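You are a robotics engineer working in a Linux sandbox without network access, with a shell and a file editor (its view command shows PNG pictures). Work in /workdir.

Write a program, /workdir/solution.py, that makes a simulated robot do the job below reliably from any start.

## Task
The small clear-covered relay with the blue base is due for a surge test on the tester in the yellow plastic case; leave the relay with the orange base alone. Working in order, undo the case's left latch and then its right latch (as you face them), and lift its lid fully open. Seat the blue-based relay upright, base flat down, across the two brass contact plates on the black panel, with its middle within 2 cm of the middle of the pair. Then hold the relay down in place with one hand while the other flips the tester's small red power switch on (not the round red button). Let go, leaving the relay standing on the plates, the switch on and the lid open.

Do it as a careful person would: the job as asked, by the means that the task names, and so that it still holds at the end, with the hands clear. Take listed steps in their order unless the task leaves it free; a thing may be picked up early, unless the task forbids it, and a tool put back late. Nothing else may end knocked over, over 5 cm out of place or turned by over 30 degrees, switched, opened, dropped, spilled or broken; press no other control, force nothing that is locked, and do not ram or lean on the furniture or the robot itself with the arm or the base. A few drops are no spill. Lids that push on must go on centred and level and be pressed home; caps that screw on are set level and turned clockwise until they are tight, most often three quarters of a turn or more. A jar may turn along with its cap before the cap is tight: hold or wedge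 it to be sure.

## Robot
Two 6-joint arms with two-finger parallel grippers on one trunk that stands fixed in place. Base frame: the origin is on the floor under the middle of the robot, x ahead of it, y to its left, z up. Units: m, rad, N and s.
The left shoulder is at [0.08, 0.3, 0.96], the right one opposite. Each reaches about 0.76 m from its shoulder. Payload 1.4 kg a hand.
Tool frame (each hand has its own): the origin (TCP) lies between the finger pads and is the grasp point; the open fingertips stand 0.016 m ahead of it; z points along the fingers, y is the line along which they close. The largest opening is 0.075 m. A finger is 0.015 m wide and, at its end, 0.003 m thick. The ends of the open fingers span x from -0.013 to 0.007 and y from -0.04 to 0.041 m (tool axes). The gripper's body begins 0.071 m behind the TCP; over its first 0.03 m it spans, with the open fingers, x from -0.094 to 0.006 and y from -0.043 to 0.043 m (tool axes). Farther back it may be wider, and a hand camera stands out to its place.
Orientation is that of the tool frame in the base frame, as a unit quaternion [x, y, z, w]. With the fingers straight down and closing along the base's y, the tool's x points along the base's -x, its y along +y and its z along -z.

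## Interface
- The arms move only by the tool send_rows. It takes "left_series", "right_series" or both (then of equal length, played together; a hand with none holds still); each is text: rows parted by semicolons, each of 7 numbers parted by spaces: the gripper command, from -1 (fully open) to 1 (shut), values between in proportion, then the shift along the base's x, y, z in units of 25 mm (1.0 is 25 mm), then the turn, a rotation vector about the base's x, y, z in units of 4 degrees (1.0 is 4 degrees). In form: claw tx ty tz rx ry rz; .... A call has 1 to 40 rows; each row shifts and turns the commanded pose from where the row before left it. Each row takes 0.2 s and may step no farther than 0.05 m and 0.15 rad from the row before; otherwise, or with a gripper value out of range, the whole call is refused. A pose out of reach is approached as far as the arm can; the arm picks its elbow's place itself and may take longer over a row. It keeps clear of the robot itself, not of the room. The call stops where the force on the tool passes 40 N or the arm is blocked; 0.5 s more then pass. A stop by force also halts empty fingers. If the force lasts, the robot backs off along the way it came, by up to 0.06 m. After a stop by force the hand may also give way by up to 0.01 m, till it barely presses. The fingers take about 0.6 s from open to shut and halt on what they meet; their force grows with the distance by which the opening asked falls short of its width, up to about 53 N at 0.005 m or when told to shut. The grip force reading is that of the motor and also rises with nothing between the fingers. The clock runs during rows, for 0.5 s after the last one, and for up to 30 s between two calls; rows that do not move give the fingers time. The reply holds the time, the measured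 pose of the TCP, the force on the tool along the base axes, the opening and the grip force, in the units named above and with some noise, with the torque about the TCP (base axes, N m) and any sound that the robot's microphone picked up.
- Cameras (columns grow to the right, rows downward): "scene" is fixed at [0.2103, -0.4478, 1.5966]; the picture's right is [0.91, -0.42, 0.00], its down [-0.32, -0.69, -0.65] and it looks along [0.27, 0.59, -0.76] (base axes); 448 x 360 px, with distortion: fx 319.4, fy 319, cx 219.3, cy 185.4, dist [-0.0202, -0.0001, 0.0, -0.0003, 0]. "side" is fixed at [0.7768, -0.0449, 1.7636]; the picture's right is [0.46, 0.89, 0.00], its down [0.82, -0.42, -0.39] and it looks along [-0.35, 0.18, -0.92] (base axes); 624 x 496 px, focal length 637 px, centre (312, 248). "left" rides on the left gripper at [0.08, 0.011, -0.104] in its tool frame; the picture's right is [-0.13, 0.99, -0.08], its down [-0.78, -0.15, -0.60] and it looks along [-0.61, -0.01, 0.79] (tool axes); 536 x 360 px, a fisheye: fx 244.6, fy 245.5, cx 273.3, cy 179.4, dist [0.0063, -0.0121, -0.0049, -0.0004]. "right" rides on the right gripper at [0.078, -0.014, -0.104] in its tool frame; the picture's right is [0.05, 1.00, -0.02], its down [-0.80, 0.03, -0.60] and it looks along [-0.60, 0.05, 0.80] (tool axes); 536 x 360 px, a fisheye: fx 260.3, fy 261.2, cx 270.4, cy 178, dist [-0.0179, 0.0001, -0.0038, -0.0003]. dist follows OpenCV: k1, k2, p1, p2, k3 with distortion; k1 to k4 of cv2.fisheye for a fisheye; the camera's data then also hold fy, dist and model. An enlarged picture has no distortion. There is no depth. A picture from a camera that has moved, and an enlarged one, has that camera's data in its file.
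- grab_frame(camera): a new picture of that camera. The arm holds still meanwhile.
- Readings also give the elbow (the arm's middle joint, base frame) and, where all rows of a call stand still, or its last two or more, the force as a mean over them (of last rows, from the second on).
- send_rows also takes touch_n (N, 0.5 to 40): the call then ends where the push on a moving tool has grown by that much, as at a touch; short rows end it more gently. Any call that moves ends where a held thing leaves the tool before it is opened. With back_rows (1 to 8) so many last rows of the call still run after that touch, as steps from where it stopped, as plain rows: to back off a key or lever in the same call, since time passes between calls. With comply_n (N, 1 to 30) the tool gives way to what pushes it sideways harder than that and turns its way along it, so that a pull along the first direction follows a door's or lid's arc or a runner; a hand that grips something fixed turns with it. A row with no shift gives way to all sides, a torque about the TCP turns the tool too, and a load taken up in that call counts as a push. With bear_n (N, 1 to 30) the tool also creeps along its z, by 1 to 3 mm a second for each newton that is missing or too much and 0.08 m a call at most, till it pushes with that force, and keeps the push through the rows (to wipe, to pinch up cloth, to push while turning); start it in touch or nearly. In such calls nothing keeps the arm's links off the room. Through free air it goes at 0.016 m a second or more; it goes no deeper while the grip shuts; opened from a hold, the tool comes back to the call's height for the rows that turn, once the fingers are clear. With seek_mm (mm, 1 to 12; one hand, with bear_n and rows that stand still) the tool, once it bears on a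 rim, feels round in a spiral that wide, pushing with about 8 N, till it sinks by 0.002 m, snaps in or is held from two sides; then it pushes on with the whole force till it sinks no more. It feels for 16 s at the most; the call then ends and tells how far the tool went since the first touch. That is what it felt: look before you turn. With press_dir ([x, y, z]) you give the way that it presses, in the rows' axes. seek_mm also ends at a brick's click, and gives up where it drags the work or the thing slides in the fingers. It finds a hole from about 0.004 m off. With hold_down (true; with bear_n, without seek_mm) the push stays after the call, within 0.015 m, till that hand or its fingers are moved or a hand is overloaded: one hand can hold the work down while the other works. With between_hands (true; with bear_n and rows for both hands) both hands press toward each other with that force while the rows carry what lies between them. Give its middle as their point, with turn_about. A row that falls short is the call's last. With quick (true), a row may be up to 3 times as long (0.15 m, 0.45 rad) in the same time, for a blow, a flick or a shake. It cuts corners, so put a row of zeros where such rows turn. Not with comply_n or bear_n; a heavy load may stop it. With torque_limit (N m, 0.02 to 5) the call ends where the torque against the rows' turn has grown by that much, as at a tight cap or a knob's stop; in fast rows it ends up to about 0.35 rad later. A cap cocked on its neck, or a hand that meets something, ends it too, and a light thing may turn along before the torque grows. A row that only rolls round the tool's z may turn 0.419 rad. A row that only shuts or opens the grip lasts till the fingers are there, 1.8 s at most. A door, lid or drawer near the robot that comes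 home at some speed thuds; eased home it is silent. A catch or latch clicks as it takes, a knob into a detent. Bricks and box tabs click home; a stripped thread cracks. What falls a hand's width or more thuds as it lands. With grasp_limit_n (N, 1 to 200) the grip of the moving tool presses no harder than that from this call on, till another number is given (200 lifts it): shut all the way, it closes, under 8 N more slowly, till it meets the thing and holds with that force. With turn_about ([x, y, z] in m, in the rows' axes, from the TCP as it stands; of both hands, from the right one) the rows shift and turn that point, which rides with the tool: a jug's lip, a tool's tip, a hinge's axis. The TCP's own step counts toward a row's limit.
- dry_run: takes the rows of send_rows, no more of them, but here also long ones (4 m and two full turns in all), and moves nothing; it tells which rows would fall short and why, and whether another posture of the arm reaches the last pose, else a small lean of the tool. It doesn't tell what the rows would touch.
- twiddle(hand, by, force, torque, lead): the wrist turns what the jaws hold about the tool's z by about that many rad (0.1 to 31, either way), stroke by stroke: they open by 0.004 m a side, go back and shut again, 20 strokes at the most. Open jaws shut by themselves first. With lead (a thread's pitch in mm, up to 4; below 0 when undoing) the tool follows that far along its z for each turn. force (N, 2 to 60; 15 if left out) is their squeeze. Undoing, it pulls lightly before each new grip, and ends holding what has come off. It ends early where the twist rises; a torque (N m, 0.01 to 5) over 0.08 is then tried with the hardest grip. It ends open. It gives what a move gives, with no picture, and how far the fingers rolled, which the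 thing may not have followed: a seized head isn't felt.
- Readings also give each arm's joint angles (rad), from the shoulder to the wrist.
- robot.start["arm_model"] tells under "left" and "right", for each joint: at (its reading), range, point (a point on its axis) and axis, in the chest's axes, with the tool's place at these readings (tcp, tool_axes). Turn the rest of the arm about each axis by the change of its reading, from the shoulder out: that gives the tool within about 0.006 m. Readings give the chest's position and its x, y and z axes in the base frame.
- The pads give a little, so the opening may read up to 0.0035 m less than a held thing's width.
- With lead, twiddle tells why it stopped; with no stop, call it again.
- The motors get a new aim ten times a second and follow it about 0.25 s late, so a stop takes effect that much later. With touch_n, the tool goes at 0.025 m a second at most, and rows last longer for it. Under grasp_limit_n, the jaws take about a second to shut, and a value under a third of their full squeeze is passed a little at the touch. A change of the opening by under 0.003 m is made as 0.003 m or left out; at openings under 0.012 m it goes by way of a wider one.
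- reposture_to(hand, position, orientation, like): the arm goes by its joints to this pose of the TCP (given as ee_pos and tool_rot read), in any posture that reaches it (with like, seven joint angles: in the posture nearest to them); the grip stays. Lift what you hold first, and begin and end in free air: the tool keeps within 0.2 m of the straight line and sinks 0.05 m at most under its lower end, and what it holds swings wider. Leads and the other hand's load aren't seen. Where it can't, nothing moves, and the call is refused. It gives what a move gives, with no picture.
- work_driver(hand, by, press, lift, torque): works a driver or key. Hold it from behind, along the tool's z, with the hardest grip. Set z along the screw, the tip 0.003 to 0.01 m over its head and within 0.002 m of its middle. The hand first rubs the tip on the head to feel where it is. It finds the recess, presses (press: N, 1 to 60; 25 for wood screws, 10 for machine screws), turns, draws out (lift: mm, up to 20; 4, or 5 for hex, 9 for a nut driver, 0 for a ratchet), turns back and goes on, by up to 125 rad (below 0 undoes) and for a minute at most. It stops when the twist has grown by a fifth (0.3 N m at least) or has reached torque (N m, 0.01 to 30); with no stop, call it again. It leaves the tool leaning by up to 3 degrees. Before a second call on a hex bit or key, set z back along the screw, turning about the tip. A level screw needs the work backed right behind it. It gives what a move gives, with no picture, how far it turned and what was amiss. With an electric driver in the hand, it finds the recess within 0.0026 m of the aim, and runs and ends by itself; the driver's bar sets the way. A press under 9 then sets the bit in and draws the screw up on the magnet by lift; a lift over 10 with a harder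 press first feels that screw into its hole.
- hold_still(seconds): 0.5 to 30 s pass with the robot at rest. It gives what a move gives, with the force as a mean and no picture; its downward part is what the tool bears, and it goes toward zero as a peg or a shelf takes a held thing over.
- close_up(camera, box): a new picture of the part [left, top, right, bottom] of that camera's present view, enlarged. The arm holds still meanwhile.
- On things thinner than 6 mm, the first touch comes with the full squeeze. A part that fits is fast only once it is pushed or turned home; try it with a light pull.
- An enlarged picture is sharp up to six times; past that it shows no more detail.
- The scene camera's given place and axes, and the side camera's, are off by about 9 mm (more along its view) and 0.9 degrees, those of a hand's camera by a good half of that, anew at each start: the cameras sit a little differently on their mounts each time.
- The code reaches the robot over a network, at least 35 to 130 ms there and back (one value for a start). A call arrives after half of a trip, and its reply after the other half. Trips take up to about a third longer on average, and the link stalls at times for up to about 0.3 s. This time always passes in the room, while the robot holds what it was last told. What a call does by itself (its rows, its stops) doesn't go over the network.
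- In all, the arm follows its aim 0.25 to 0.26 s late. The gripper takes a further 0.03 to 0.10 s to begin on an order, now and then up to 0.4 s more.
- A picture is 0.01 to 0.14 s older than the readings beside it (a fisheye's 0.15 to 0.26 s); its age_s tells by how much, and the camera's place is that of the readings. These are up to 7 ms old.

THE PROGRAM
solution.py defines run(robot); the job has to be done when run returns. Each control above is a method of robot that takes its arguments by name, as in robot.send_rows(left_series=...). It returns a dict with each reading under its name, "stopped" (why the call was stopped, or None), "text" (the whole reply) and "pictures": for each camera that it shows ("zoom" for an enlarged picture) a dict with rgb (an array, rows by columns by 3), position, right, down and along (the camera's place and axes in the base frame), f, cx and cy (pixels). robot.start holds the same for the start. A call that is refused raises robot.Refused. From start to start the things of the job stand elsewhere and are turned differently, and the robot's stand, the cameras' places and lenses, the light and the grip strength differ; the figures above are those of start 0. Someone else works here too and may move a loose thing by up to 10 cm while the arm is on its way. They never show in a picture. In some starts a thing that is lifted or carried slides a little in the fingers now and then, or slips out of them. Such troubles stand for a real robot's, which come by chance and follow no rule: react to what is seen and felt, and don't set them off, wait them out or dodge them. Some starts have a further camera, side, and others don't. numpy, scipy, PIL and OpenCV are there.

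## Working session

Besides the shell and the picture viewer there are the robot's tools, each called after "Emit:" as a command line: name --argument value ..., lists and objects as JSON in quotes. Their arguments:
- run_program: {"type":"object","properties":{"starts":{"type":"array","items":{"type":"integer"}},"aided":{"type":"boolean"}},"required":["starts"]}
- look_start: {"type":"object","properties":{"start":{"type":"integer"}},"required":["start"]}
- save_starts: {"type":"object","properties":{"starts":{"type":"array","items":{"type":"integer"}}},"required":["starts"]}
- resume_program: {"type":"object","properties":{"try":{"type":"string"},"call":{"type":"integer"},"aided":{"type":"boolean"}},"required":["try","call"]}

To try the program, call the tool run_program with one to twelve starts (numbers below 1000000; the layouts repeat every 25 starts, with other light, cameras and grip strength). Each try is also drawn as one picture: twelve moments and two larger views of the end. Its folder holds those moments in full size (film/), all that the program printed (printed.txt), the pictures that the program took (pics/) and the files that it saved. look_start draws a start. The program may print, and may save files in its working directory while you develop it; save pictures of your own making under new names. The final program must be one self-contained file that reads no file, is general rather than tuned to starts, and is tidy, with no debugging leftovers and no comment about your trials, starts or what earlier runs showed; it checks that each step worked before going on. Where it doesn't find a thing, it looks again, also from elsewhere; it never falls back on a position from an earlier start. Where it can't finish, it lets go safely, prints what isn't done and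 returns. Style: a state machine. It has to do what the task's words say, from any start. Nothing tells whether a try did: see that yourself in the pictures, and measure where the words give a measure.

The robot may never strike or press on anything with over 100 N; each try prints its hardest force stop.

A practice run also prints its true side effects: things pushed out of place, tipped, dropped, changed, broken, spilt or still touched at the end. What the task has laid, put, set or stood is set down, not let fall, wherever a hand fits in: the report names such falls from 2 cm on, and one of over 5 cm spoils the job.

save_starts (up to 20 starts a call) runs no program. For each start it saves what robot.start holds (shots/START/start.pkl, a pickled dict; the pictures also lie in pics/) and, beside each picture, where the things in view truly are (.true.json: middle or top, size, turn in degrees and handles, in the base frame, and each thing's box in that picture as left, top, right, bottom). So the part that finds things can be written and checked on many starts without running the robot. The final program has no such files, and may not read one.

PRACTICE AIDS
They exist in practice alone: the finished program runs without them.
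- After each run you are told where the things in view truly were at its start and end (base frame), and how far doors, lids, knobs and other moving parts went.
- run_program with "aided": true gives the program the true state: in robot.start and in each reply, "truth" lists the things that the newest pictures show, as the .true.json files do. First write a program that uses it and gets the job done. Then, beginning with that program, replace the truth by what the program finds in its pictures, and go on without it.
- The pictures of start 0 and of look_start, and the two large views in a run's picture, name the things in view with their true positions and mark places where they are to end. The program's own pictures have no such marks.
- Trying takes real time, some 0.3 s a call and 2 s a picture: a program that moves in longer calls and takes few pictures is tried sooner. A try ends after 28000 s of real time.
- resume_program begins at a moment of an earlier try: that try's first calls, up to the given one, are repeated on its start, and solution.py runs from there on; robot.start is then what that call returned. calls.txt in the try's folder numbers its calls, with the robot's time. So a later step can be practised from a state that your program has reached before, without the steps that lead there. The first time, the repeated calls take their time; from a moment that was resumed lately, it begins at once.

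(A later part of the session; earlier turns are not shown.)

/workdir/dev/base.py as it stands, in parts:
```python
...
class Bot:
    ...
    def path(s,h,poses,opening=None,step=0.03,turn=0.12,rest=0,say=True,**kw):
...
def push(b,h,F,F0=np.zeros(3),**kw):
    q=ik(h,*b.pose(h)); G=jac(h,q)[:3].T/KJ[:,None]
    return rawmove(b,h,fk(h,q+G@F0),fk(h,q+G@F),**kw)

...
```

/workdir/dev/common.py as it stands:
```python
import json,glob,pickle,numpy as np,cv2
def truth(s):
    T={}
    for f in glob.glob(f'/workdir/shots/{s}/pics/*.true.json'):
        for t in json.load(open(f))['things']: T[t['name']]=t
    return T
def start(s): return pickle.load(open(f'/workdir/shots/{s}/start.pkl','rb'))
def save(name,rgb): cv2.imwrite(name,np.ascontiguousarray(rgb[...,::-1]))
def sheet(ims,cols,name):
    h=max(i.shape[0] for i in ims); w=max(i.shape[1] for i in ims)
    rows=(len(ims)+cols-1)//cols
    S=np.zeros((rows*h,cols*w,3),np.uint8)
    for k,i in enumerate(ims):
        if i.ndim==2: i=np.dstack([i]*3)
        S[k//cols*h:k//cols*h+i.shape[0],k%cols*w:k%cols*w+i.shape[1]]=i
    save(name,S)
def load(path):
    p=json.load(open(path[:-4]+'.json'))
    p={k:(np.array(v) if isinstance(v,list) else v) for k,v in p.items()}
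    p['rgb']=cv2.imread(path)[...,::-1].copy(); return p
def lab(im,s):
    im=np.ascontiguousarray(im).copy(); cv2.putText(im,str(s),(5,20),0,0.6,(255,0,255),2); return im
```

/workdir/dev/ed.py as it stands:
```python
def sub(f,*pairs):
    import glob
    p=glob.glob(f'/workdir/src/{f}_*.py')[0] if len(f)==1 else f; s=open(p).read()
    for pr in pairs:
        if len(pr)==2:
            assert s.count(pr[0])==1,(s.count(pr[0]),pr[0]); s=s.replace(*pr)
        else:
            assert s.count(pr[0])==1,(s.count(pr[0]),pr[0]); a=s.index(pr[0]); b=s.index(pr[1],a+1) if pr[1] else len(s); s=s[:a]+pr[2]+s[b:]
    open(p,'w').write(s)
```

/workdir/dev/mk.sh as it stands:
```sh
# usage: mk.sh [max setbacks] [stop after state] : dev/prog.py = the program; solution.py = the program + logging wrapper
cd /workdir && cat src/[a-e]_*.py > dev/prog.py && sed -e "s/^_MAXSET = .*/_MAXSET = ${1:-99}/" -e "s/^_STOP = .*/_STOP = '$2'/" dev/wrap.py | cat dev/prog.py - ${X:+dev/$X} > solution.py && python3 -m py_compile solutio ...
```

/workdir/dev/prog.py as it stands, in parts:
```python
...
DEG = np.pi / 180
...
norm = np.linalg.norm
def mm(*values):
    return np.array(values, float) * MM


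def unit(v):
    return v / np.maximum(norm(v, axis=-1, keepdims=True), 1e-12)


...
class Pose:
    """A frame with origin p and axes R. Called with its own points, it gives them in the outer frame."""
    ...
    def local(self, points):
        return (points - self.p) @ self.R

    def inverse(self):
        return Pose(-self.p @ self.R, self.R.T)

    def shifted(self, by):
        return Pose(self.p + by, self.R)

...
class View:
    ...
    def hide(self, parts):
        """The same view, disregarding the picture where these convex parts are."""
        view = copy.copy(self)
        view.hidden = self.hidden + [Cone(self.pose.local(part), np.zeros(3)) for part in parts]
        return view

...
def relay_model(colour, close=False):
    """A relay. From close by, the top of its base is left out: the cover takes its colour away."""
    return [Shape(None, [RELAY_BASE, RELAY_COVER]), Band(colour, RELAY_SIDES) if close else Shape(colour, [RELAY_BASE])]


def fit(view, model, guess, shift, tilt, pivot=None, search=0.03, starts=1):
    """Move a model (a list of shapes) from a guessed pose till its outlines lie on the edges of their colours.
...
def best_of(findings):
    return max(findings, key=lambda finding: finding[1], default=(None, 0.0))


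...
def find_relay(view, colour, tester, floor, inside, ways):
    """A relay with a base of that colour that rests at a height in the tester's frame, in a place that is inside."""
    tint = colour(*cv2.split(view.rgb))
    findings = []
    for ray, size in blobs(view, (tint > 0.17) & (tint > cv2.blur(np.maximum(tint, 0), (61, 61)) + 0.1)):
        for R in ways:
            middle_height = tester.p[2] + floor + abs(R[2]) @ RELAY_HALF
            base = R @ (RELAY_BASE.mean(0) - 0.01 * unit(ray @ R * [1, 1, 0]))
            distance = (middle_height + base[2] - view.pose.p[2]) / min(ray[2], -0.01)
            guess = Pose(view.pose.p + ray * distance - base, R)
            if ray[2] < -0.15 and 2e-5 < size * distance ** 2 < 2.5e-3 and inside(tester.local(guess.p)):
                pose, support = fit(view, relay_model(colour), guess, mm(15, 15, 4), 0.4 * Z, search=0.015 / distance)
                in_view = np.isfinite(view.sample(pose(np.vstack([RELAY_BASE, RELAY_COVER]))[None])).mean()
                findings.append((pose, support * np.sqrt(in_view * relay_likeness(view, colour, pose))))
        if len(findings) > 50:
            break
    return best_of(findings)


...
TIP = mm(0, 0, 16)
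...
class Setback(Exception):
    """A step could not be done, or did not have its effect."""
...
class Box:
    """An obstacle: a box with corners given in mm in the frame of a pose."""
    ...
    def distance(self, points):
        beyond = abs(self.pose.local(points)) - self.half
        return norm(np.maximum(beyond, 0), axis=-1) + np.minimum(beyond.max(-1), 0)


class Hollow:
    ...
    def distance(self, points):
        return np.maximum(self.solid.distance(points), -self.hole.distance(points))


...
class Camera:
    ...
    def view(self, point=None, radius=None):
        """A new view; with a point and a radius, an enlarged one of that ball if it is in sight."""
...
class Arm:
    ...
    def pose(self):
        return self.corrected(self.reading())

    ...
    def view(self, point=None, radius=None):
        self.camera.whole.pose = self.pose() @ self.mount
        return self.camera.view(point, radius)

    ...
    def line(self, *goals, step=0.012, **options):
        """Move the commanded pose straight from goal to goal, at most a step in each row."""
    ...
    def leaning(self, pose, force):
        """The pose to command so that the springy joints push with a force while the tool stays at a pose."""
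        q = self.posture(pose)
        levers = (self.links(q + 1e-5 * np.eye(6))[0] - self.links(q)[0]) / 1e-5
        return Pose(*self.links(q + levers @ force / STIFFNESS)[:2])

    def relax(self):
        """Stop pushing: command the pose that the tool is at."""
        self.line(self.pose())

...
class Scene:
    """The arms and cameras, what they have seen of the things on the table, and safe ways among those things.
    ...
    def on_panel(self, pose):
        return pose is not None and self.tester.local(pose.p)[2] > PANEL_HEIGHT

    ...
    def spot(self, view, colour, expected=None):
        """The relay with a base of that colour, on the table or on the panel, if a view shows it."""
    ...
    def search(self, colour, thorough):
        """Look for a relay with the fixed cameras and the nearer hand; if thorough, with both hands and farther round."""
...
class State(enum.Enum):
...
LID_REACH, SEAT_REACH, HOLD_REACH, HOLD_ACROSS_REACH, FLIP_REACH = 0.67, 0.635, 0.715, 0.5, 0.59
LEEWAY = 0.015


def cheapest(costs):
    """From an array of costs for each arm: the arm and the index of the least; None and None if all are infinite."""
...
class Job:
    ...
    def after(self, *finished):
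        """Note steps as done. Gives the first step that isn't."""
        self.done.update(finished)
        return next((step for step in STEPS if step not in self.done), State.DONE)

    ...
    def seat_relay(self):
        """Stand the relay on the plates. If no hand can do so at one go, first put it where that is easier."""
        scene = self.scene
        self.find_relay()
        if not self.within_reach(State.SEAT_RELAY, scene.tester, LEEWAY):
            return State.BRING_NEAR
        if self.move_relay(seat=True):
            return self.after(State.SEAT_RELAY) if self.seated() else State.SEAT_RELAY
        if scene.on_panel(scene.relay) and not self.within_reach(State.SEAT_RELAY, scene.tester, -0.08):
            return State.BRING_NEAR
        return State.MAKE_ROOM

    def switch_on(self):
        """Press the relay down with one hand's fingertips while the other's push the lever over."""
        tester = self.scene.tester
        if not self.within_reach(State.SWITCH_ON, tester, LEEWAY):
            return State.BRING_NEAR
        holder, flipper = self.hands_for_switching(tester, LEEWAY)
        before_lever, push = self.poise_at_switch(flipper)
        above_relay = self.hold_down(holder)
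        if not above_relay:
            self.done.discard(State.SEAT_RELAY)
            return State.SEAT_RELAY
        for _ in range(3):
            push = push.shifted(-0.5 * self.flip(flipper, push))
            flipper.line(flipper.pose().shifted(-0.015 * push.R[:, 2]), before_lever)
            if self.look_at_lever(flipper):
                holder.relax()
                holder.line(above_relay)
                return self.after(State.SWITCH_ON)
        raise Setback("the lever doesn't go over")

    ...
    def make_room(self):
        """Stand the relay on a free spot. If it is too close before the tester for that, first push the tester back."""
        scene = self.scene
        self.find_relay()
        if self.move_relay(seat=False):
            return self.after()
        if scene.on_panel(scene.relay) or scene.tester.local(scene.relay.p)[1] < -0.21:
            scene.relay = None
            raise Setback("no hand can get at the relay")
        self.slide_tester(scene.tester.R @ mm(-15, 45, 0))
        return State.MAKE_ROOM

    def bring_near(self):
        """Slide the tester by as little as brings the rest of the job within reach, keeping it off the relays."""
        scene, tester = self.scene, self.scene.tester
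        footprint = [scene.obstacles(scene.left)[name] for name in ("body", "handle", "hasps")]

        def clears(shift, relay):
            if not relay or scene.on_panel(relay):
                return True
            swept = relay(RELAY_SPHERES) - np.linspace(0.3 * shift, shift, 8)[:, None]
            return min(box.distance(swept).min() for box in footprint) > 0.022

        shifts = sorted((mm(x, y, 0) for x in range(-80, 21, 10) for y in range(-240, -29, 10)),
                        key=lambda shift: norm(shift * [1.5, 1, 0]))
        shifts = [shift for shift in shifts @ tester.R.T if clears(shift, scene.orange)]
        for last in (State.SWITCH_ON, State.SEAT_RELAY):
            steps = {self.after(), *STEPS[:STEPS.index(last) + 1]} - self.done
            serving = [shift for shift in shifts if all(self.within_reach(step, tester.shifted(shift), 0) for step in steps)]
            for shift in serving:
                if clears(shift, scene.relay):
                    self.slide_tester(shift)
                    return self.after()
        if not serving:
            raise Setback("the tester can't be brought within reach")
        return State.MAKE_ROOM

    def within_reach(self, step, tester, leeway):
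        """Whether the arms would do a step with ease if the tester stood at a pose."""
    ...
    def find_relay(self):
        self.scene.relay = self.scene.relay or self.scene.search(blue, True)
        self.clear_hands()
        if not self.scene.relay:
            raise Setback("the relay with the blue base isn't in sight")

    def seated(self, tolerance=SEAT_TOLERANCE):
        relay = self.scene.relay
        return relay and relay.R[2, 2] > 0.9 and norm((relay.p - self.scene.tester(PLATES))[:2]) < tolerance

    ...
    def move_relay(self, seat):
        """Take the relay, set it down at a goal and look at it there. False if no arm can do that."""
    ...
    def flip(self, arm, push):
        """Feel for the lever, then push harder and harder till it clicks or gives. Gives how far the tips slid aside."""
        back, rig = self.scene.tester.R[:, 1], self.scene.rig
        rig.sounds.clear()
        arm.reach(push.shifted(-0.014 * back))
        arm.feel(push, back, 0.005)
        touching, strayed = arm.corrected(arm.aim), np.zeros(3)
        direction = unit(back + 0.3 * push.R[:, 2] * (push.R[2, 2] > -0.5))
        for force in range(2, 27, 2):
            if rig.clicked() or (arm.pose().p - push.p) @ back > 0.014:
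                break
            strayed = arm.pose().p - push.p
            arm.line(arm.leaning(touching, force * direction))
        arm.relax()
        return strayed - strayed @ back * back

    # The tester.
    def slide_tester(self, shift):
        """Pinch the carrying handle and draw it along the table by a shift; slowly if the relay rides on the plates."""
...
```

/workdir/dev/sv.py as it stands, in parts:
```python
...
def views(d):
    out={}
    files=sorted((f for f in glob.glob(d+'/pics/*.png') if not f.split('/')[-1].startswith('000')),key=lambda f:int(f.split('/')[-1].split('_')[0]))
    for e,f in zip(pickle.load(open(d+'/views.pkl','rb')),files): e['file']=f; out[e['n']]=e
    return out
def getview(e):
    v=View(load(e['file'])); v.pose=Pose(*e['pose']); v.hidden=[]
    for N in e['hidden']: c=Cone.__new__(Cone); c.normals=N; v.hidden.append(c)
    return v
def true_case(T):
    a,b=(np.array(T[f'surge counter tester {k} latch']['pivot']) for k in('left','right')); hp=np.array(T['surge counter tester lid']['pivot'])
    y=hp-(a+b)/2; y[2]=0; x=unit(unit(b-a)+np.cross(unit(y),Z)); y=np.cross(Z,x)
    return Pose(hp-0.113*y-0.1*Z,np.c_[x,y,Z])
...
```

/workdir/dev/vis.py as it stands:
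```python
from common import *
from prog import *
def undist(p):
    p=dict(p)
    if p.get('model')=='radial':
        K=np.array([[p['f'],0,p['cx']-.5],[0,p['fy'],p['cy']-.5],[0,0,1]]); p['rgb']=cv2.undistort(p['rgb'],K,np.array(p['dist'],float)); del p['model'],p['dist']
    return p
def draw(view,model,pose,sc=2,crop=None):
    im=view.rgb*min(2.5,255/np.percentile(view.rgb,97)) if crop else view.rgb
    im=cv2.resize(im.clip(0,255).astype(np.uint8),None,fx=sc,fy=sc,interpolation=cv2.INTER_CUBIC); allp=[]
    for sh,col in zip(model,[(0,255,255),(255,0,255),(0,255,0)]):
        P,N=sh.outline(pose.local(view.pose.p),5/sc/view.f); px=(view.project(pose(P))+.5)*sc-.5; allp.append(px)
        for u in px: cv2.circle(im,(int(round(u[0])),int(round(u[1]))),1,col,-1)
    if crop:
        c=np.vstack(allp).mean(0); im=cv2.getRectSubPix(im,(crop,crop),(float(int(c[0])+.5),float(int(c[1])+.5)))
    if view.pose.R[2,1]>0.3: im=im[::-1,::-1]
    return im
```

View /workdir/dev/v/s.png

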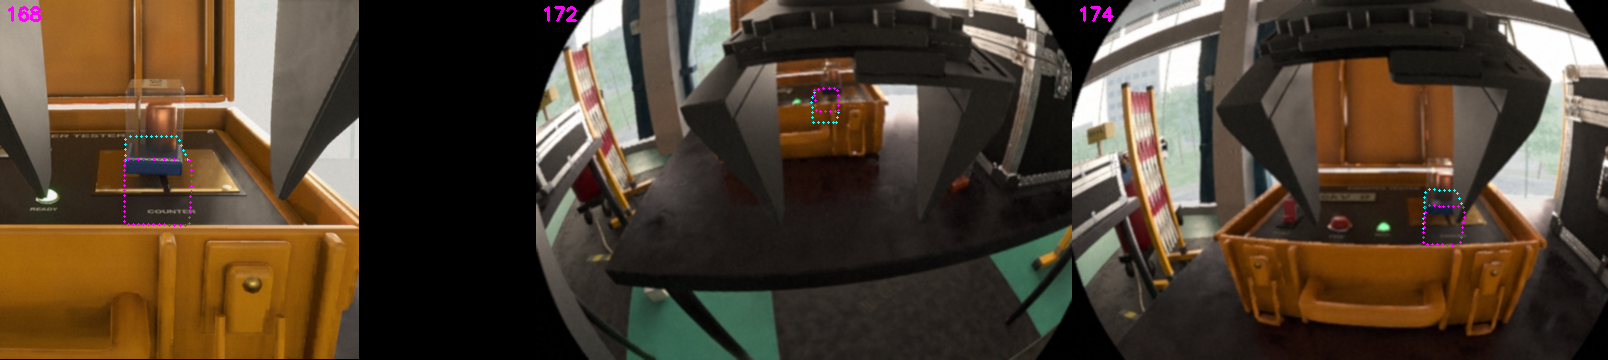

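```bash
cd /workdir/dev; cat > fl.py <<'E'
import re,glob,sys,numpy as np
for b in sys.argv[1:]:
  for f in sorted(glob.glob(f'../runs/{b}_*/log.txt')):
    L=open(f).read().split('\n'); cur=[]; last=None
    for l in L:
        m=re.search(r'^\[(\d+)\]\s+(\w) (\S+) \d+ tip \[([^\]]*)\] (h\S+ t\S+) y\S+ F \[([^\]]*)\] gap \S+ (.*)',l)
        if not m: continue
        p=np.array(m[4].split(),float).round().astype(int)
        if m[3]=='switch_on/flip': cur.append((p,'click' in m[7]))
        elif cur:
            print(f[8:20],m[2],last[1],'touch',last[0],'n',len(cur),'|',' '.join(f'{p[0]},{p[1]},{p[2]}' for p,_ in cur[-3:]),'CLICK' if cur[-1][1] else '-----'); cur=[]
        if m[3]=='feel/nudge': last=(p,m[5])
E
python3 fl.py 026 027 028 029 030 033; sed -n 1,139p ../src/a_geometry.py | sed -n '60,139p'
```

```text
029_start107 l h-21 t70 touch [-95 -46 100] n 6 | -97,-43,102 -98,-40,103 -109,-27,115 CLICK
029_start113 l h-1 t50 touch [-99 -49  98] n 2 | -98,-47,98 -100,-35,103 CLICK
029_start114 l h-16 t71 touch [-94 -41 100] n 4 | -94,-39,103 -94,-36,107 -112,-18,132 -----
029_start114 l h-15 t70 touch [-98 -41 101] n 3 | -97,-40,103 -98,-36,109 -108,-26,123 -----
029_start114 l h-17 t69 touch [-93 -41 100] n 5 | -91,-38,104 -90,-35,107 -120,-13,135 -----
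029_start114 l h-11 t75 touch [-98 -41 102] n 3 | -98,-40,102 -104,-33,112 -110,-27,122 CLICK
029_start115 l h1 t49 touch [-102  -48   95] n 6 | -104,-45,96 -104,-42,97 -106,-10,125 CLICK
029_start116 l h0 t50 touch [-100  -49  101] n 2 | -101,-47,102 -100,-28,112 CLICK
029_start123 l h-0 t55 touch [-100  -48  101] n 3 | -101,-47,101 -100,-44,102 -104,-32,105 CLICK
029_start124 l h-1 t49 touch [-99 -47  96] n 4 | -100,-46,96 -102,-44,96 -99,-32,106 CLICK
033_start131 r h-23 t69 touch [-94 -49  97] n 10 | -96,-41,101 -96,-39,102 -97,-34,111 CLICK
033_start132 l h-15 t69 touch [-98 -47  93] n 7 | -104,-44,90 -111,-39,91 -137,-8,134 -----
033_start132 l h-16 t71 touch [-90 -40 103] n 7 | -92,-36,105 -92,-35,106 -92,-33,107 -----
033_start132 l h-16 t71 touch [-90 -47 101] n 9 | -92,-40,105 -92,-37,107 -137,-6,137 CLICK
033_start135 l h-0 t49 touch [-99 -48  98] n 3 | -100,-46,96 -100,-45,96 -103,-34,100 CLICK
033_start136 l h-21 t70 touch [-98 -47  96] n 3 | -98,-46,96 -99,-45,96 -99,-38,102 CLICK
033_start137 l h0 t49 touch [-100  -46   96] n 4 | -101,-44,96 -101,-43,96 -104,-32,100 CLICK
033_start138 l h-0 t49 touch [-99 -48  97] n 6 | -104,-44,95 -109,-38,95 -110,-22,108 CLICK
033_start139 l h-15 t75 touch [-98 -40 100] n 2 | -99,-38,103 -106,-34,106 CLICK
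033_start141 l h0 t49 touch [-100  -49   96] n 6 | -102,-46,96 -104,-42,97 -105,-23,112 CLICK
033_start145 l h-21 t69 touch [-97 -45  95] n 5 | -99,-43,96 -99,-41,97 -100,-34,106 CLICK
033_start146 l h-16 t70 touch [-98 -51  93] n 7 | -106,-45,92 -112,-40,92 -145,-10,113 -----
033_start146 l h-17 t71 touch [-89 -41 102] n 7 | -91,-36,104 -92,-34,105 -92,-31,106 -----
033_start146 l h-18 t71 touch [-89 -47 100] n 8 | -91,-37,104 -92,-35,104 -95,-32,107 CLICK
        return (points - self.p) @ self.R

    def inverse(self):
        return Pose(-self.p @ self.R, self.R.T)

    def shifted(self, by):
        return Pose(self.p + by, self.R)

    def levelled(self):
        return Pose(self.p, turn(Z, bearing(self.R[:, 0])))


def swing(pivot, R):
    """The motion that turns things by R about a pivot."""
    return Pose(pivot - R @ pivot, R)


def block(low, high, radius=0.0):
    """The corner points of a box with rounded edges; the arguments are in mm."""
    low, high = np.minimum(low, high) + radius, np.maximum(low, high) - radius
    octant = unit(np.array([d for d in itertools.product((0, 0.5, 1), repeat=3) if max(d) == 1]))
    corners = [np.where(np.array(signs) > 0, high, low) + radius * octant * signs
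               for signs in itertools.product((-1, 1), repeat=3)]
    return np.unique(np.vstack(corners), axis=0) * MM


# The build of the tester, in its own frame.
HINGE = mm(0, 113, 100)
LID_OPEN = 105 * DEG
LATCH_X = {"left": -99, "right": 99}
HASP_PIVOT = mm(0, -122.6, 68)
RIB_X = (-132, -66, 66, 132)
HANDLE = mm(0, -146.5, 61.5)
HANDLE_KNOTS = [block((x - 8, y - 8, 53.5), (x + 8, y + 8, 69.5), 8)
                for x, y in ((-50, -105), (-50, -139.5), (-43, -146.5), (43, -146.5), (50, -139.5), (50, -105))]
BODY = ([np.vstack([block((-150.5, -111, 0), (150.5, 111, 90), 15), block((-150.5, -111, 90), (150.5, 111, 99), 3)]),
         block((-154.7, -111, 93), (154.7, 111, 99), 2)]
        + [np.vstack(pair) for pair in zip(HANDLE_KNOTS, HANDLE_KNOTS[1:])]
        + [block((x - 3, -120, 11.5), (x + 3, -105, 97.5), 2) for x in RIB_X]
        + [block((x - 9, -124.5, 60), (x + 9, -105, 92), 2) for x in LATCH_X.values()])
LID = ([np.vstack([block((-150.5, -111, 104), (150.5, 110, 144), 10), block((-150, -111, 101), (150, 109, 107), 3)]),
        block((-154.7, -111, 101), (154.7, 109, 107), 2)]
       + [block((x - 3, -117, 103), (x + 3, 110, 146.8), 3) for x in RIB_X]
       + [block((x - 7, -127, 105), (x + 7, -105, 115)) for x in LATCH_X.values()])
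SEAM = block((-154.8, -111, 97), (154.8, 110, 103))
WELL = [block((-132.3, -92.5, 82), (132.3, 92.5, 82)), block((-143, -105, 99), (143, 105, 99))]
PANEL_HEIGHT = 0.082
PLATES = mm(75, 0, 84)
PLATE_PAIR = PLATES + block((-42.4, -37.8, -2), (42.4, 37.8, 0))
DISPLAY = block((-111, 27, 84), (-9, 55, 84))
FIRE_BUTTON = np.vstack([mm(-40, -45, z) + turn(Z, np.arange(16) * np.pi / 8) @ mm(9.2, 0, 0) for z in (83.5, 90.5)])
SWITCH_PIVOT = mm(-100, -35, 84)
SWITCH_THROW = 18 * DEG
LEVER = block((-7.2, -2.5, 0), (7.2, 2.5, 23.3), 2)

RELAY_HALF = mm(18, 18, 29)
RELAY_BASE = block((-18, -18, -26.5), (18, 18, -17), 1)
RELAY_SIDES = [block((17, -18, -26.5), (18, 18, -17.3)) @ R.T for R in turn(Z, np.arange(4) * np.pi / 2)]
RELAY_COVER = block((-17.5, -17.5, -18), (17.5, 17.5, 29), 2)


def lid_swing(angle):
    return swing(HINGE, turn(X, -angle))


def on_hasp(name, angle, radius):
    """The point so far out along a latch's hasp when that has swung open by an angle."""
    return HASP_PIVOT + LATCH_X[name] * MM * X + turn(X, angle) @ Z * radius


def lever(on):
    return Pose(SWITCH_PIVOT, turn(X, -SWITCH_THROW if on else SWITCH_THROW))(LEVER)


def fingers(gap):
    """The ends of the two fingers, then their roots, in the tool frame."""
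    sections = [[(x, y, z) for x in edges for y in (0.1, thickness)]
                for z, edges, thickness in ((16, (5.4, -5), 1.8), (-12, (9, -25), 6.6), (-71, (9, -94), 30))]
    halves = [np.array(a + b) * MM + gap / 2 * Y for a, b in zip(sections, sections[1:])]
    return [half * [1, side, 1] for half in halves for side in (1, -1)]
```

```bash
cd /workdir/dev; cat rs.py; echo ------; cat t23.py; echo -----; cat sv.py; ls ../runs | wc -l; du -sh ../runs
```

```text
# dataset of close relay views
from sv import *
import os
def dataset():
    out=[]
    for d in sorted(glob.glob('/workdir/runs/0[2-9]*_start*')):
        if not os.path.exists(d+'/views.pkl'): continue
        try: V=views(d)
        except Exception as ex: continue
        for n,e in V.items():
            if e['name'] in('left','right') and 'zoom' in e['file'] and e['fits'] and e['fits'][0][0]=='spot' and '24 volt relay' in e['truth']:
                t=e['truth']['24 volt relay']
                if t['tilt']>5: continue
                C=true_case(e['truth']); T=Pose(*e['tester']); e['true']=T@C.inverse()@Pose(t['centre'],turn(Z,t['yaw']*DEG))
                e['id']=d.split('/')[-1].replace('_start',':')[1:]+f':{n}'; out.append(e)
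    return out
if __name__=='__main__':
    D=dataset(); print(len(D))
    for e in D:
        v=Pose(*e['fits'][-1][1]); r=e['true'].p-v.p; d=unit(r); m=e['fits'][-1][2][0]-e['true'].p
        print(e['id'],f"el{np.arcsin(-d[2])/DEG:.0f} d{norm(r)*1000:.0f} along{m@d*1000:.0f} aside{norm(m-m@d*d)*1000:.0f} s{e['fits'][0][3]:.2f}/{e['fits'][-1][3]:.2f}",end=' | ')
------
from rs import *
from multiprocessing import Pool
cv2.setNumThreads(1)
D=[e for e in dataset() if e['fits'][-1][3]>0.4]
def one(e):
    v=getview(e); v.pose=Pose(*e['fits'][-1][1]); P=Pose(*e['fits'][-1][2]); d=unit(P.p-v.pose.p)
    r=[fit(v,relay_model(blue,True),P,0.015,(l,l,.1),search=se) for l,se in((0,0),(.03,0),(.03,.03),(.03,.08))]
    f,s=best_of(r); x=f.p-P.p; a=(f.p-e['true'].p)@d*1000
    return e['id'],(P.p-e['true'].p)@d*1000,a,norm(x-x@d*d)*1000,s,[(round((q.p-e['true'].p)@d*1000),round(t*100)) for q,t in r],(bearing((e['true'].R.T@f.R)[:,0])/DEG+45)%90-45,(bearing((e['true'].R.T@P.R)[:,0])/DEG+45)%90-45
if __name__=='__main__':
    R=Pool(2).map(one,D)
    for r in R:
        if abs(r[1]-r[2])>3 or r[3]>1.5 or r[4]<.55: print(r[0],np.round(r[1:5],2),r[5])
    A=np.array([r[1:5]+r[6:] for r in R]); print(np.percentile(A,[1,10,50,90,99],axis=0).round(2))
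-----
# usage: sv.py run cols scale n1 n2 ... : views of a run with the fits drawn
import sys
from vis import *
def rundir(r): return sorted(glob.glob(f'/workdir/runs/*{r}*'))[-1] if not r.isdigit() else sorted(glob.glob(f'/workdir/runs/*_start{r}'))[-1]
def views(d):
    out={}
    files=sorted((f for f in glob.glob(d+'/pics/*.png') if not f.split('/')[-1].startswith('000')),key=lambda f:int(f.split('/')[-1].split('_')[0]))
    for e,f in zip(pickle.load(open(d+'/views.pkl','rb')),files): e['file']=f; out[e['n']]=e
    return out
def getview(e):
    v=View(load(e['file'])); v.pose=Pose(*e['pose']); v.hidden=[]
    for N in e['hidden']: c=Cone.__new__(Cone); c.normals=N; v.hidden.append(c)
    return v
def true_case(T):
    a,b=(np.array(T[f'surge counter tester {k} latch']['pivot']) for k in('left','right')); hp=np.array(T['surge counter tester lid']['pivot'])
    y=hp-(a+b)/2; y[2]=0; x=unit(unit(b-a)+np.cross(unit(y),Z)); y=np.cross(Z,x)
    return Pose(hp-0.113*y-0.1*Z,np.c_[x,y,Z])
def show(e,sc):
    v=getview(e); sc=sc*536/v.size[0]*(0.67 if 'zoom' in e['file'] else 1)
    if not e['fits']: return draw(v,[],Pose(),sc)
    who,vp,P,q=e['fits'][-1]; v.pose=Pose(*vp)
    m=relay_model(blue) if who in('blue','orange','look_at_relay','spot') else [Shape(red,[lever(1)])] if 'genexpr' in who else [Shape(red,fingers(.075)[:2])] if who=='calibrate' else tester_model(e['lid'])
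    return draw(v,m,Pose(*P),sc)
if __name__=='__main__':
    ims=[]
    for a in sys.argv[4:]:
        r,n=a.split(':') if ':' in a else (sys.argv[1],a)
        ims.append(lab(show(views(rundir(r))[int(n)],float(sys.argv[3])),a))
    sheet(ims,int(sys.argv[2]),'/workdir/dev/v/s.png')
88
1.6G	../runs
```

```bash
cd /workdir/dev; cat vis.py | head -20; python3 - <<'E'
from ed import sub
sub('d',('''        view = view.hide(lid)
        floors = [(view.hide(body), 0, lambda p: norm(p - mm(50, -120, 0)) < 0.38 and any(abs(p[:2]) > (0.15, 0.11)))]
''','''        view, shell = view.hide(lid), Box(tester, (-150, -110, 0), (150, 110, 100))

        def in_sight_on_table(p):
            return norm(p - mm(50, -120, 0)) < 0.38 and shell.distance(np.linspace(tester(p), view.pose.p, 100)).min() > 0

        floors = [(view.hide(body), 0, in_sight_on_table)]
'''))
E
sh mk.sh 8
cat > t31.py <<'E'
from sv import *
import os,types,prog
from multiprocessing import Pool
cv2.setNumThreads(1)
def dataset():
    out=[]
    for d in sorted(glob.glob('/workdir/runs/0[2-9]*_start*')):
        if not os.path.exists(d+'/views.pkl') or d.split('/')[-1]<'028': continue
        V=views(d); prev=None
        for n,e in V.items():
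            if e['name'] in('left','right') and e['fits'] and any(f[0] in('blue',) for f in e['fits']) and '24 volt relay' in e['truth']:
                t=e['truth']['24 volt relay']
                C=true_case(e['truth']); T=Pose(*e['tester']); e['true']=(T@C.inverse())(np.array(t['centre'])); e['tilt']=t['tilt']
                if T.local(e['true'])[2]<-.05: continue
                e['id']=d.split('/')[-1].replace('_start',':')[1:]+f':{n}'; out.append(e)
    return out
D=dataset()
rm=prog.relay_model
def one(e):
    v=getview(e); v.pose=Pose(*[f for f in e['fits'] if f[0]=='blue'][-1][1]); T=Pose(*e['tester']); out=[]
    for close in (False,True):
        prog.relay_model=lambda c,cl=False: rm(c,close)
        got=[]; fr=prog.__dict__.setdefault('_fr',prog.find_relay)
        prog.find_relay=lambda *a: got.append(fr(*a)) or got[-1]
        prog.Scene.spot(types.SimpleNamespace(tester=T,lid=e['lid']),v,prog.blue)
        p,s=best_of(got); out.append((round(s,2),round(norm(p.p-e['true'])*1000) if p else -1, int(p.R[2,2]>.9) if p else -1))
    r=e['true']-v.pose.p
    return e['id'],f"el{np.arcsin(-unit(r)[2])/DEG:.0f} d{norm(r)*1000:.0f} z{T.local(e['true'])[2]*1000:.0f} tilt{e['tilt']}",out
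if __name__=='__main__':
    print(len(D))
    for r in Pool(2).imap(one,D): print(*r)
E
OMP_NUM_THREADS=1 timeout 570 python3 t31.py
```

```text
from common import *
from prog import *
def undist(p):
    p=dict(p)
    if p.get('model')=='radial':
        K=np.array([[p['f'],0,p['cx']-.5],[0,p['fy'],p['cy']-.5],[0,0,1]]); p['rgb']=cv2.undistort(p['rgb'],K,np.array(p['dist'],float)); del p['model'],p['dist']
    return p
def draw(view,model,pose,sc=2,crop=None):
    im=view.rgb*min(2.5,255/np.percentile(view.rgb,97)) if crop else view.rgb
    im=cv2.resize(im.clip(0,255).astype(np.uint8),None,fx=sc,fy=sc,interpolation=cv2.INTER_CUBIC); allp=[]
    for sh,col in zip(model,[(0,255,255),(255,0,255),(0,255,0)]):
        P,N=sh.outline(pose.local(view.pose.p),5/sc/view.f); px=(view.project(pose(P))+.5)*sc-.5; allp.append(px)
        for u in px: cv2.circle(im,(int(round(u[0])),int(round(u[1]))),1,col,-1)
    if crop:
        c=np.vstack(allp).mean(0); im=cv2.getRectSubPix(im,(crop,crop),(float(int(c[0])+.5),float(int(c[1])+.5)))
    if view.pose.R[2,1]>0.3: im=im[::-1,::-1]
    return im
78
29:107:177 el24 d260 z112 tilt0 [(np.float64(0.61), 8, 1), (np.float64(0.75), 7, 1)]
29:113:83 el18 d159 z28 tilt0 [(np.float64(0.48), 7, 1), (np.float64(0.67), 8, 1)]
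29:113:93 el21 d134 z28 tilt0 [(np.float64(0.5), 51, 1), (np.float64(0.55), 31, 1)]
29:113:100 el28 d141 z28 tilt0 [(np.float64(0.53), 31, 1), (np.float64(0.59), 25, 1)]
29:113:103 el15 d135 z28 tilt0 [(np.float64(0.49), 29, 1), (np.float64(0.66), 17, 1)]
29:113:121 el21 d144 z111 tilt4 [(np.float64(0.5), 3, 1), (np.float64(0.64), 3, 1)]
29:113:207 el16 d292 z112 tilt0 [(np.float64(0.57), 3, 1), (np.float64(0.77), 2, 1)]
29:114:66 el38 d135 z29 tilt0 [(np.float64(0.2), 43, 1), (np.float64(0.24), 76, 1)]
29:114:67 el38 d135 z29 tilt0 [(np.float64(0.54), 29, 1), (np.float64(0.66), 22, 1)]
29:114:256 el28 d253 z113 tilt0 [(np.float64(0.67), 1, 1), (np.float64(0.76), 2, 1)]
29:115:136 el19 d285 z113 tilt0 [(np.float64(0.62), 3, 1), (np.float64(0.78), 2, 1)]
29:116:223 el13 d317 z113 tilt0 [(np.float64(0.59), 2, 1), (np.float64(0.72), 0, 1)]
29:117:104 el31 d366 z17 tilt91 [(np.float64(0.37), 27, 0), (np.float64(0.4), 26, 0)]
29:117:106 el51 d287 z17 tilt91 [(np.float64(0.66), 15, 0), (np.float64(0.72), 15, 0)]
29:123:70 el26 d190 z29 tilt0 [(np.float64(0.47), 11, 1), (np.float64(0.6), 10, 1)]
29:123:101 el26 d261 z111 tilt0 [(np.float64(0.44), 1, 1), (np.float64(0.42), 3, 1)]
29:123:170 el16 d285 z113 tilt0 [(np.float64(0.53), 0, 1), (np.float64(0.7), 1, 1)]
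29:124:82 el17 d274 z28 tilt0 [(np.float64(0.66), 41, 1), (np.float64(0.77), 40, 1)]
29:124:84 el21 d232 z28 tilt0 [(np.float64(0.66), 7, 1), (np.float64(0.77), 7, 1)]
29:124:151 el17 d312 z112 tilt0 [(np.float64(0.53), 1, 1), (np.float64(0.71), 2, 1)]
31:102:100 el47 d328 z18 tilt91 [(np.float64(0.58), 29, 0), (np.float64(0.64), 31, 0)]
31:102:103 el36 d171 z18 tilt91 [(np.float64(0.45), 27, 0), (np.float64(0.48), 27, 0)]
31:102:113 el38 d330 z18 tilt91 [(np.float64(0.47), 46, 0), (np.float64(0.62), 47, 0)]
31:102:115 el58 d285 z18 tilt91 [(np.float64(0.65), 32, 0), (np.float64(0.77), 32, 0)]
31:102:118 el55 d200 z18 tilt91 [(np.float64(0.42), 40, 0), (np.float64(0.53), 41, 0)]
31:102:161 el52 d305 z18 tilt91 [(np.float64(0.56), 30, 0), (np.float64(0.64), 31, 0)]
31:102:174 el32 d304 z18 tilt91 [(np.float64(0.36), 51, 0), (np.float64(0.53), 38, 0)]
31:102:176 el50 d256 z18 tilt91 [(np.float64(0.55), 23, 0), (np.float64(0.63), 18, 0)]
31:105:99 el41 d281 z29 tilt0 [(np.float64(0.68), 6, 1), (np.float64(0.8), 5, 1)]
31:108:82 el37 d358 z17 tilt91 [(np.float64(0.52), 22, 0), (np.float64(0.49), 22, 0)]
31:111:72 el44 d179 z28 tilt0 [(np.float64(0.59), 18, 1), (np.float64(0.7), 18, 1)]
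31:111:91 el31 d391 z17 tilt91 [(np.float64(0.58), 18, 0), (np.float64(0.55), 17, 0)]
31:111:93 el74 d294 z17 tilt91 [(np.float64(0.45), 6, 0), (np.float64(0.49), 6, 0)]
31:111:97 el37 d339 z17 tilt91 [(np.float64(0.67), 9, 0), (np.float64(0.68), 9, 0)]
31:111:116 el75 d214 z17 tilt91 [(np.float64(0.68), 7, 0), (np.float64(0.78), 8, 0)]
31:117:97 el33 d345 z17 tilt91 [(np.float64(0.14), 29, 0), (np.float64(0.19), 28, 0)]
31:117:99 el68 d238 z17 tilt91 [(np.float64(0.72), 17, 0), (np.float64(0.75), 16, 0)]
31:117:102 el24 d196 z17 tilt91 [(np.float64(0.46), 19, 0), (np.float64(0.47), 22, 0)]
31:117:112 el65 d258 z17 tilt91 [(np.float64(0.72), 18, 0), (np.float64(0.74), 19, 0)]
31:117:156 el23 d201 z28 tilt0 [(np.float64(0.45), 11, 1), (np.float64(0.6), 9, 1)]
32:100:99 el28 d333 z29 tilt0 [(np.float64(0.65), 1, 1), (np.float64(0.71), 1, 1)]
32:102:107 el52 d205 z94 tilt21 [(np.float64(0.27), 62, 0), (np.float64(0.5), 50, 0)]
32:102:115 el32 d254 z94 tilt21 [(np.float64(0.16), 71, 0), (np.float64(0.23), 66, 0)]
32:102:120 el24 d278 z94 tilt21 [(0.0, -1, -1), (np.float64(0.01), 102, 0)]
32:102:124 el19 d378 z94 tilt21 [(np.float64(0.21), 150, 0), (np.float64(0.17), 154, 0)]
32:102:126 el18 d237 z94 tilt21 [(np.float64(0.21), 147, 0), (np.float64(0.25), 91, 0)]
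32:102:138 el49 d215 z94 tilt21 [(np.float64(0.24), 84, 0), (np.float64(0.28), 82, 0)]
32:102:144 el22 d437 z94 tilt21 [(np.float64(0.26), 68, 0), (np.float64(0.36), 68, 0)]
32:102:146 el23 d257 z94 tilt21 [(np.float64(0.39), 242, 0), (np.float64(0.08), 253, 0)]
32:102:151 el21 d381 z94 tilt21 [(np.float64(0.05), 34, 0), (np.float64(0.03), 34, 0)]
32:102:158 el21 d371 z94 tilt21 [(np.float64(0.28), 68, 0), (np.float64(0.54), 65, 0)]
32:102:160 el52 d209 z94 tilt21 [(np.float64(0.26), 65, 0), (np.float64(0.49), 49, 0)]
32:102:168 el10 d248 z94 tilt21 [(0.0, -1, -1), (0.0, -1, -1)]
32:104:83 el48 d349 z29 tilt0 [(np.float64(0.53), 5, 1), (np.float64(0.68), 5, 1)]
32:109:146 el38 d271 z111 tilt0 [(np.float64(0.54), 3, 1), (np.float64(0.63), 4, 1)]
32:112:116 el43 d307 z28 tilt0 [(np.float64(0.71), 5, 1), (np.float64(0.81), 4, 1)]
32:115:93 el23 d320 z100 tilt91 [(np.float64(0.3), 8, 0), (np.float64(0.36), 23, 1)]
32:115:95 el17 d426 z100 tilt91 [(np.float64(0.32), 80, 0), (np.float64(0.24), 77, 0)]
32:115:101 el10 d322 z100 tilt91 [(np.float64(0.47), 2, 0), (np.float64(0.48), 3, 0)]
32:115:157 el14 d162 z18 tilt91 [(np.float64(0.25), 18, 0), (np.float64(0.27), 91, 0)]
32:119:102 el23 d342 z29 tilt0 [(np.float64(0.51), 34, 1), (np.float64(0.65), 33, 1)]
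32:122:84 el34 d368 z17 tilt91 [(np.float64(0.62), 14, 0), (np.float64(0.62), 13, 0)]
33:131:197 el27 d256 z113 tilt0 [(np.float64(0.53), 1, 1), (np.float64(0.7), 3, 1)]
33:132:213 el25 d257 z112 tilt0 [(np.float64(0.61), 2, 1), (np.float64(0.75), 1, 1)]
33:135:195 el13 d280 z113 tilt0 [(np.float64(0.64), 2, 1), (np.float64(0.78), 2, 1)]
33:136:75 el22 d208 z28 tilt0 [(np.float64(0.35), 3, 1), (np.float64(0.39), 2, 1)]
33:136:76 el22 d208 z28 tilt0 [(np.float64(0.67), 3, 1), (np.float64(0.77), 2, 1)]
33:136:185 el32 d250 z112 tilt0 [(np.float64(0.59), 3, 1), (np.float64(0.76), 5, 1)]
33:137:141 el17 d277 z112 tilt0 [(np.float64(0.5), 2, 1), (np.float64(0.71), 2, 1)]
33:138:168 el16 d277 z112 tilt0 [(np.float64(0.21), 38, 0), (np.float64(0.75), 3, 1)]
33:138:172 el14 d510 z112 tilt0 [(np.float64(0.31), 12, 1), (np.float64(0.45), 8, 1)]
33:138:174 el19 d306 z112 tilt0 [(np.float64(0.24), 1, 1), (np.float64(0.39), 2, 1)]
33:139:170 el26 d249 z113 tilt0 [(np.float64(0.59), 5, 1), (np.float64(0.7), 5, 1)]
33:141:165 el15 d311 z113 tilt0 [(np.float64(0.61), 4, 1), (np.float64(0.79), 3, 1)]
33:145:67 el40 d206 z29 tilt0 [(np.float64(0.2), 7, 1), (np.float64(0.18), 3, 1)]
33:145:68 el40 d206 z29 tilt0 [(np.float64(0.71), 3, 1), (np.float64(0.83), 3, 1)]
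33:145:178 el32 d248 z113 tilt0 [(np.float64(0.66), 1, 1), (np.float64(0.77), 3, 1)]
33:146:228 el34 d290 z113 tilt0 [(np.float64(0.67), 4, 1), (np.float64(0.77), 4, 1)]
```

```bash
cd /workdir/dev; python3 - <<'E'
from ed import sub
sub('b',('''                pose, support = fit(view, relay_model(colour), guess, mm(15, 15, 4), 0.4 * Z, search=0.015 / distance)
''','''                model = relay_model(colour, close=distance < 0.55)
                pose, support = fit(view, model, guess, mm(15, 15, 4), 0.4 * Z, search=0.015 / distance)
'''))
sub('e',('''LEEWAY = 0.015
''','''LEEWAY = 0.015
# How far the tester may ever be drawn forward from its place, and pushed back from it.
MOST_DRAW, MOST_PUSH = 0.25, 0.05
'''),
('''        self.find_relay()
        if not self.within_reach(State.SEAT_RELAY, scene.tester, LEEWAY):''','''        self.find_relay()
        if self.seated():
            return self.after(State.SEAT_RELAY)
        if not self.within_reach(State.SEAT_RELAY, scene.tester, LEEWAY):'''),
('''        if self.move_relay(seat=True):
            return self.after(State.SEAT_RELAY) if self.seated() else State.SEAT_RELAY
''','''        if self.move_relay(seat=True):
            return self.after(State.SEAT_RELAY) if self.seated() else State.SEAT_RELAY
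'''),
('''        if scene.on_panel(scene.relay) or scene.tester.local(scene.relay.p)[1] < -0.21:
            scene.relay = None
            raise Setback("no hand can get at the relay")
        self.slide_tester(scene.tester.R @ mm(-15, 45, 0))
''','''        shift = scene.tester.R @ mm(-15, 45, 0)
        hemmed_in = -0.21 < scene.tester.local(scene.relay.p)[1] < -0.11
        if not hemmed_in or (self.home or scene.tester).local(scene.tester.p + shift)[1] > MOST_PUSH:
            scene.relay = None
            raise Setback("no hand can get at the relay")
        self.slide_tester(shift)
'''),
('''        shifts = [shift for shift in shifts @ tester.R.T if clears(shift, scene.orange)]
''','''        shifts = [shift for shift in shifts @ tester.R.T
                  if clears(shift, scene.orange) and -(self.home or tester).local(tester.p + shift)[1] < MOST_DRAW]
'''),
('''            push = push.shifted(-0.5 * self.flip(flipper, push))
''','''            push = push.shifted(-0.2 * self.flip(flipper, push))
'''),
('''            strayed = arm.pose().p - push.p
            arm.line(arm.leaning(touching, force * direction))
        arm.relax()
        return strayed - strayed @ back * back
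''','''            strayed = arm.pose()(TIP) - push(TIP)
            strayed -= strayed @ back * back
            touching = touching.shifted(-0.5 * strayed)
            arm.line(arm.leaning(touching, force * direction))
        arm.relax()
        return strayed
'''))
E
sh mk.sh 8; cat fk.sh; grep -n "register" fake.py 2>/dev/null | head
```

```text
cd /workdir/dev; (if [ $# = 0 ]; then seq 0 24; else echo $*; fi) | xargs -P 2 -n 13 python3 fake.py | sort -n | uniq -c | sed -e 's/^ *1 //' -e 's/undo:/u/g' -e 's/open:/o/g' -e 's/move:/m/g' -e 's/pois:/p/g' -e 's/hold:/h/g' -e 's/slid:/s/g' -e 's/\[ */[/g'
23:    sc.find_tester=ft; sc.track_tester=lambda:None; sc.register=lambda a:None; sc.masked=lambda v:v
```

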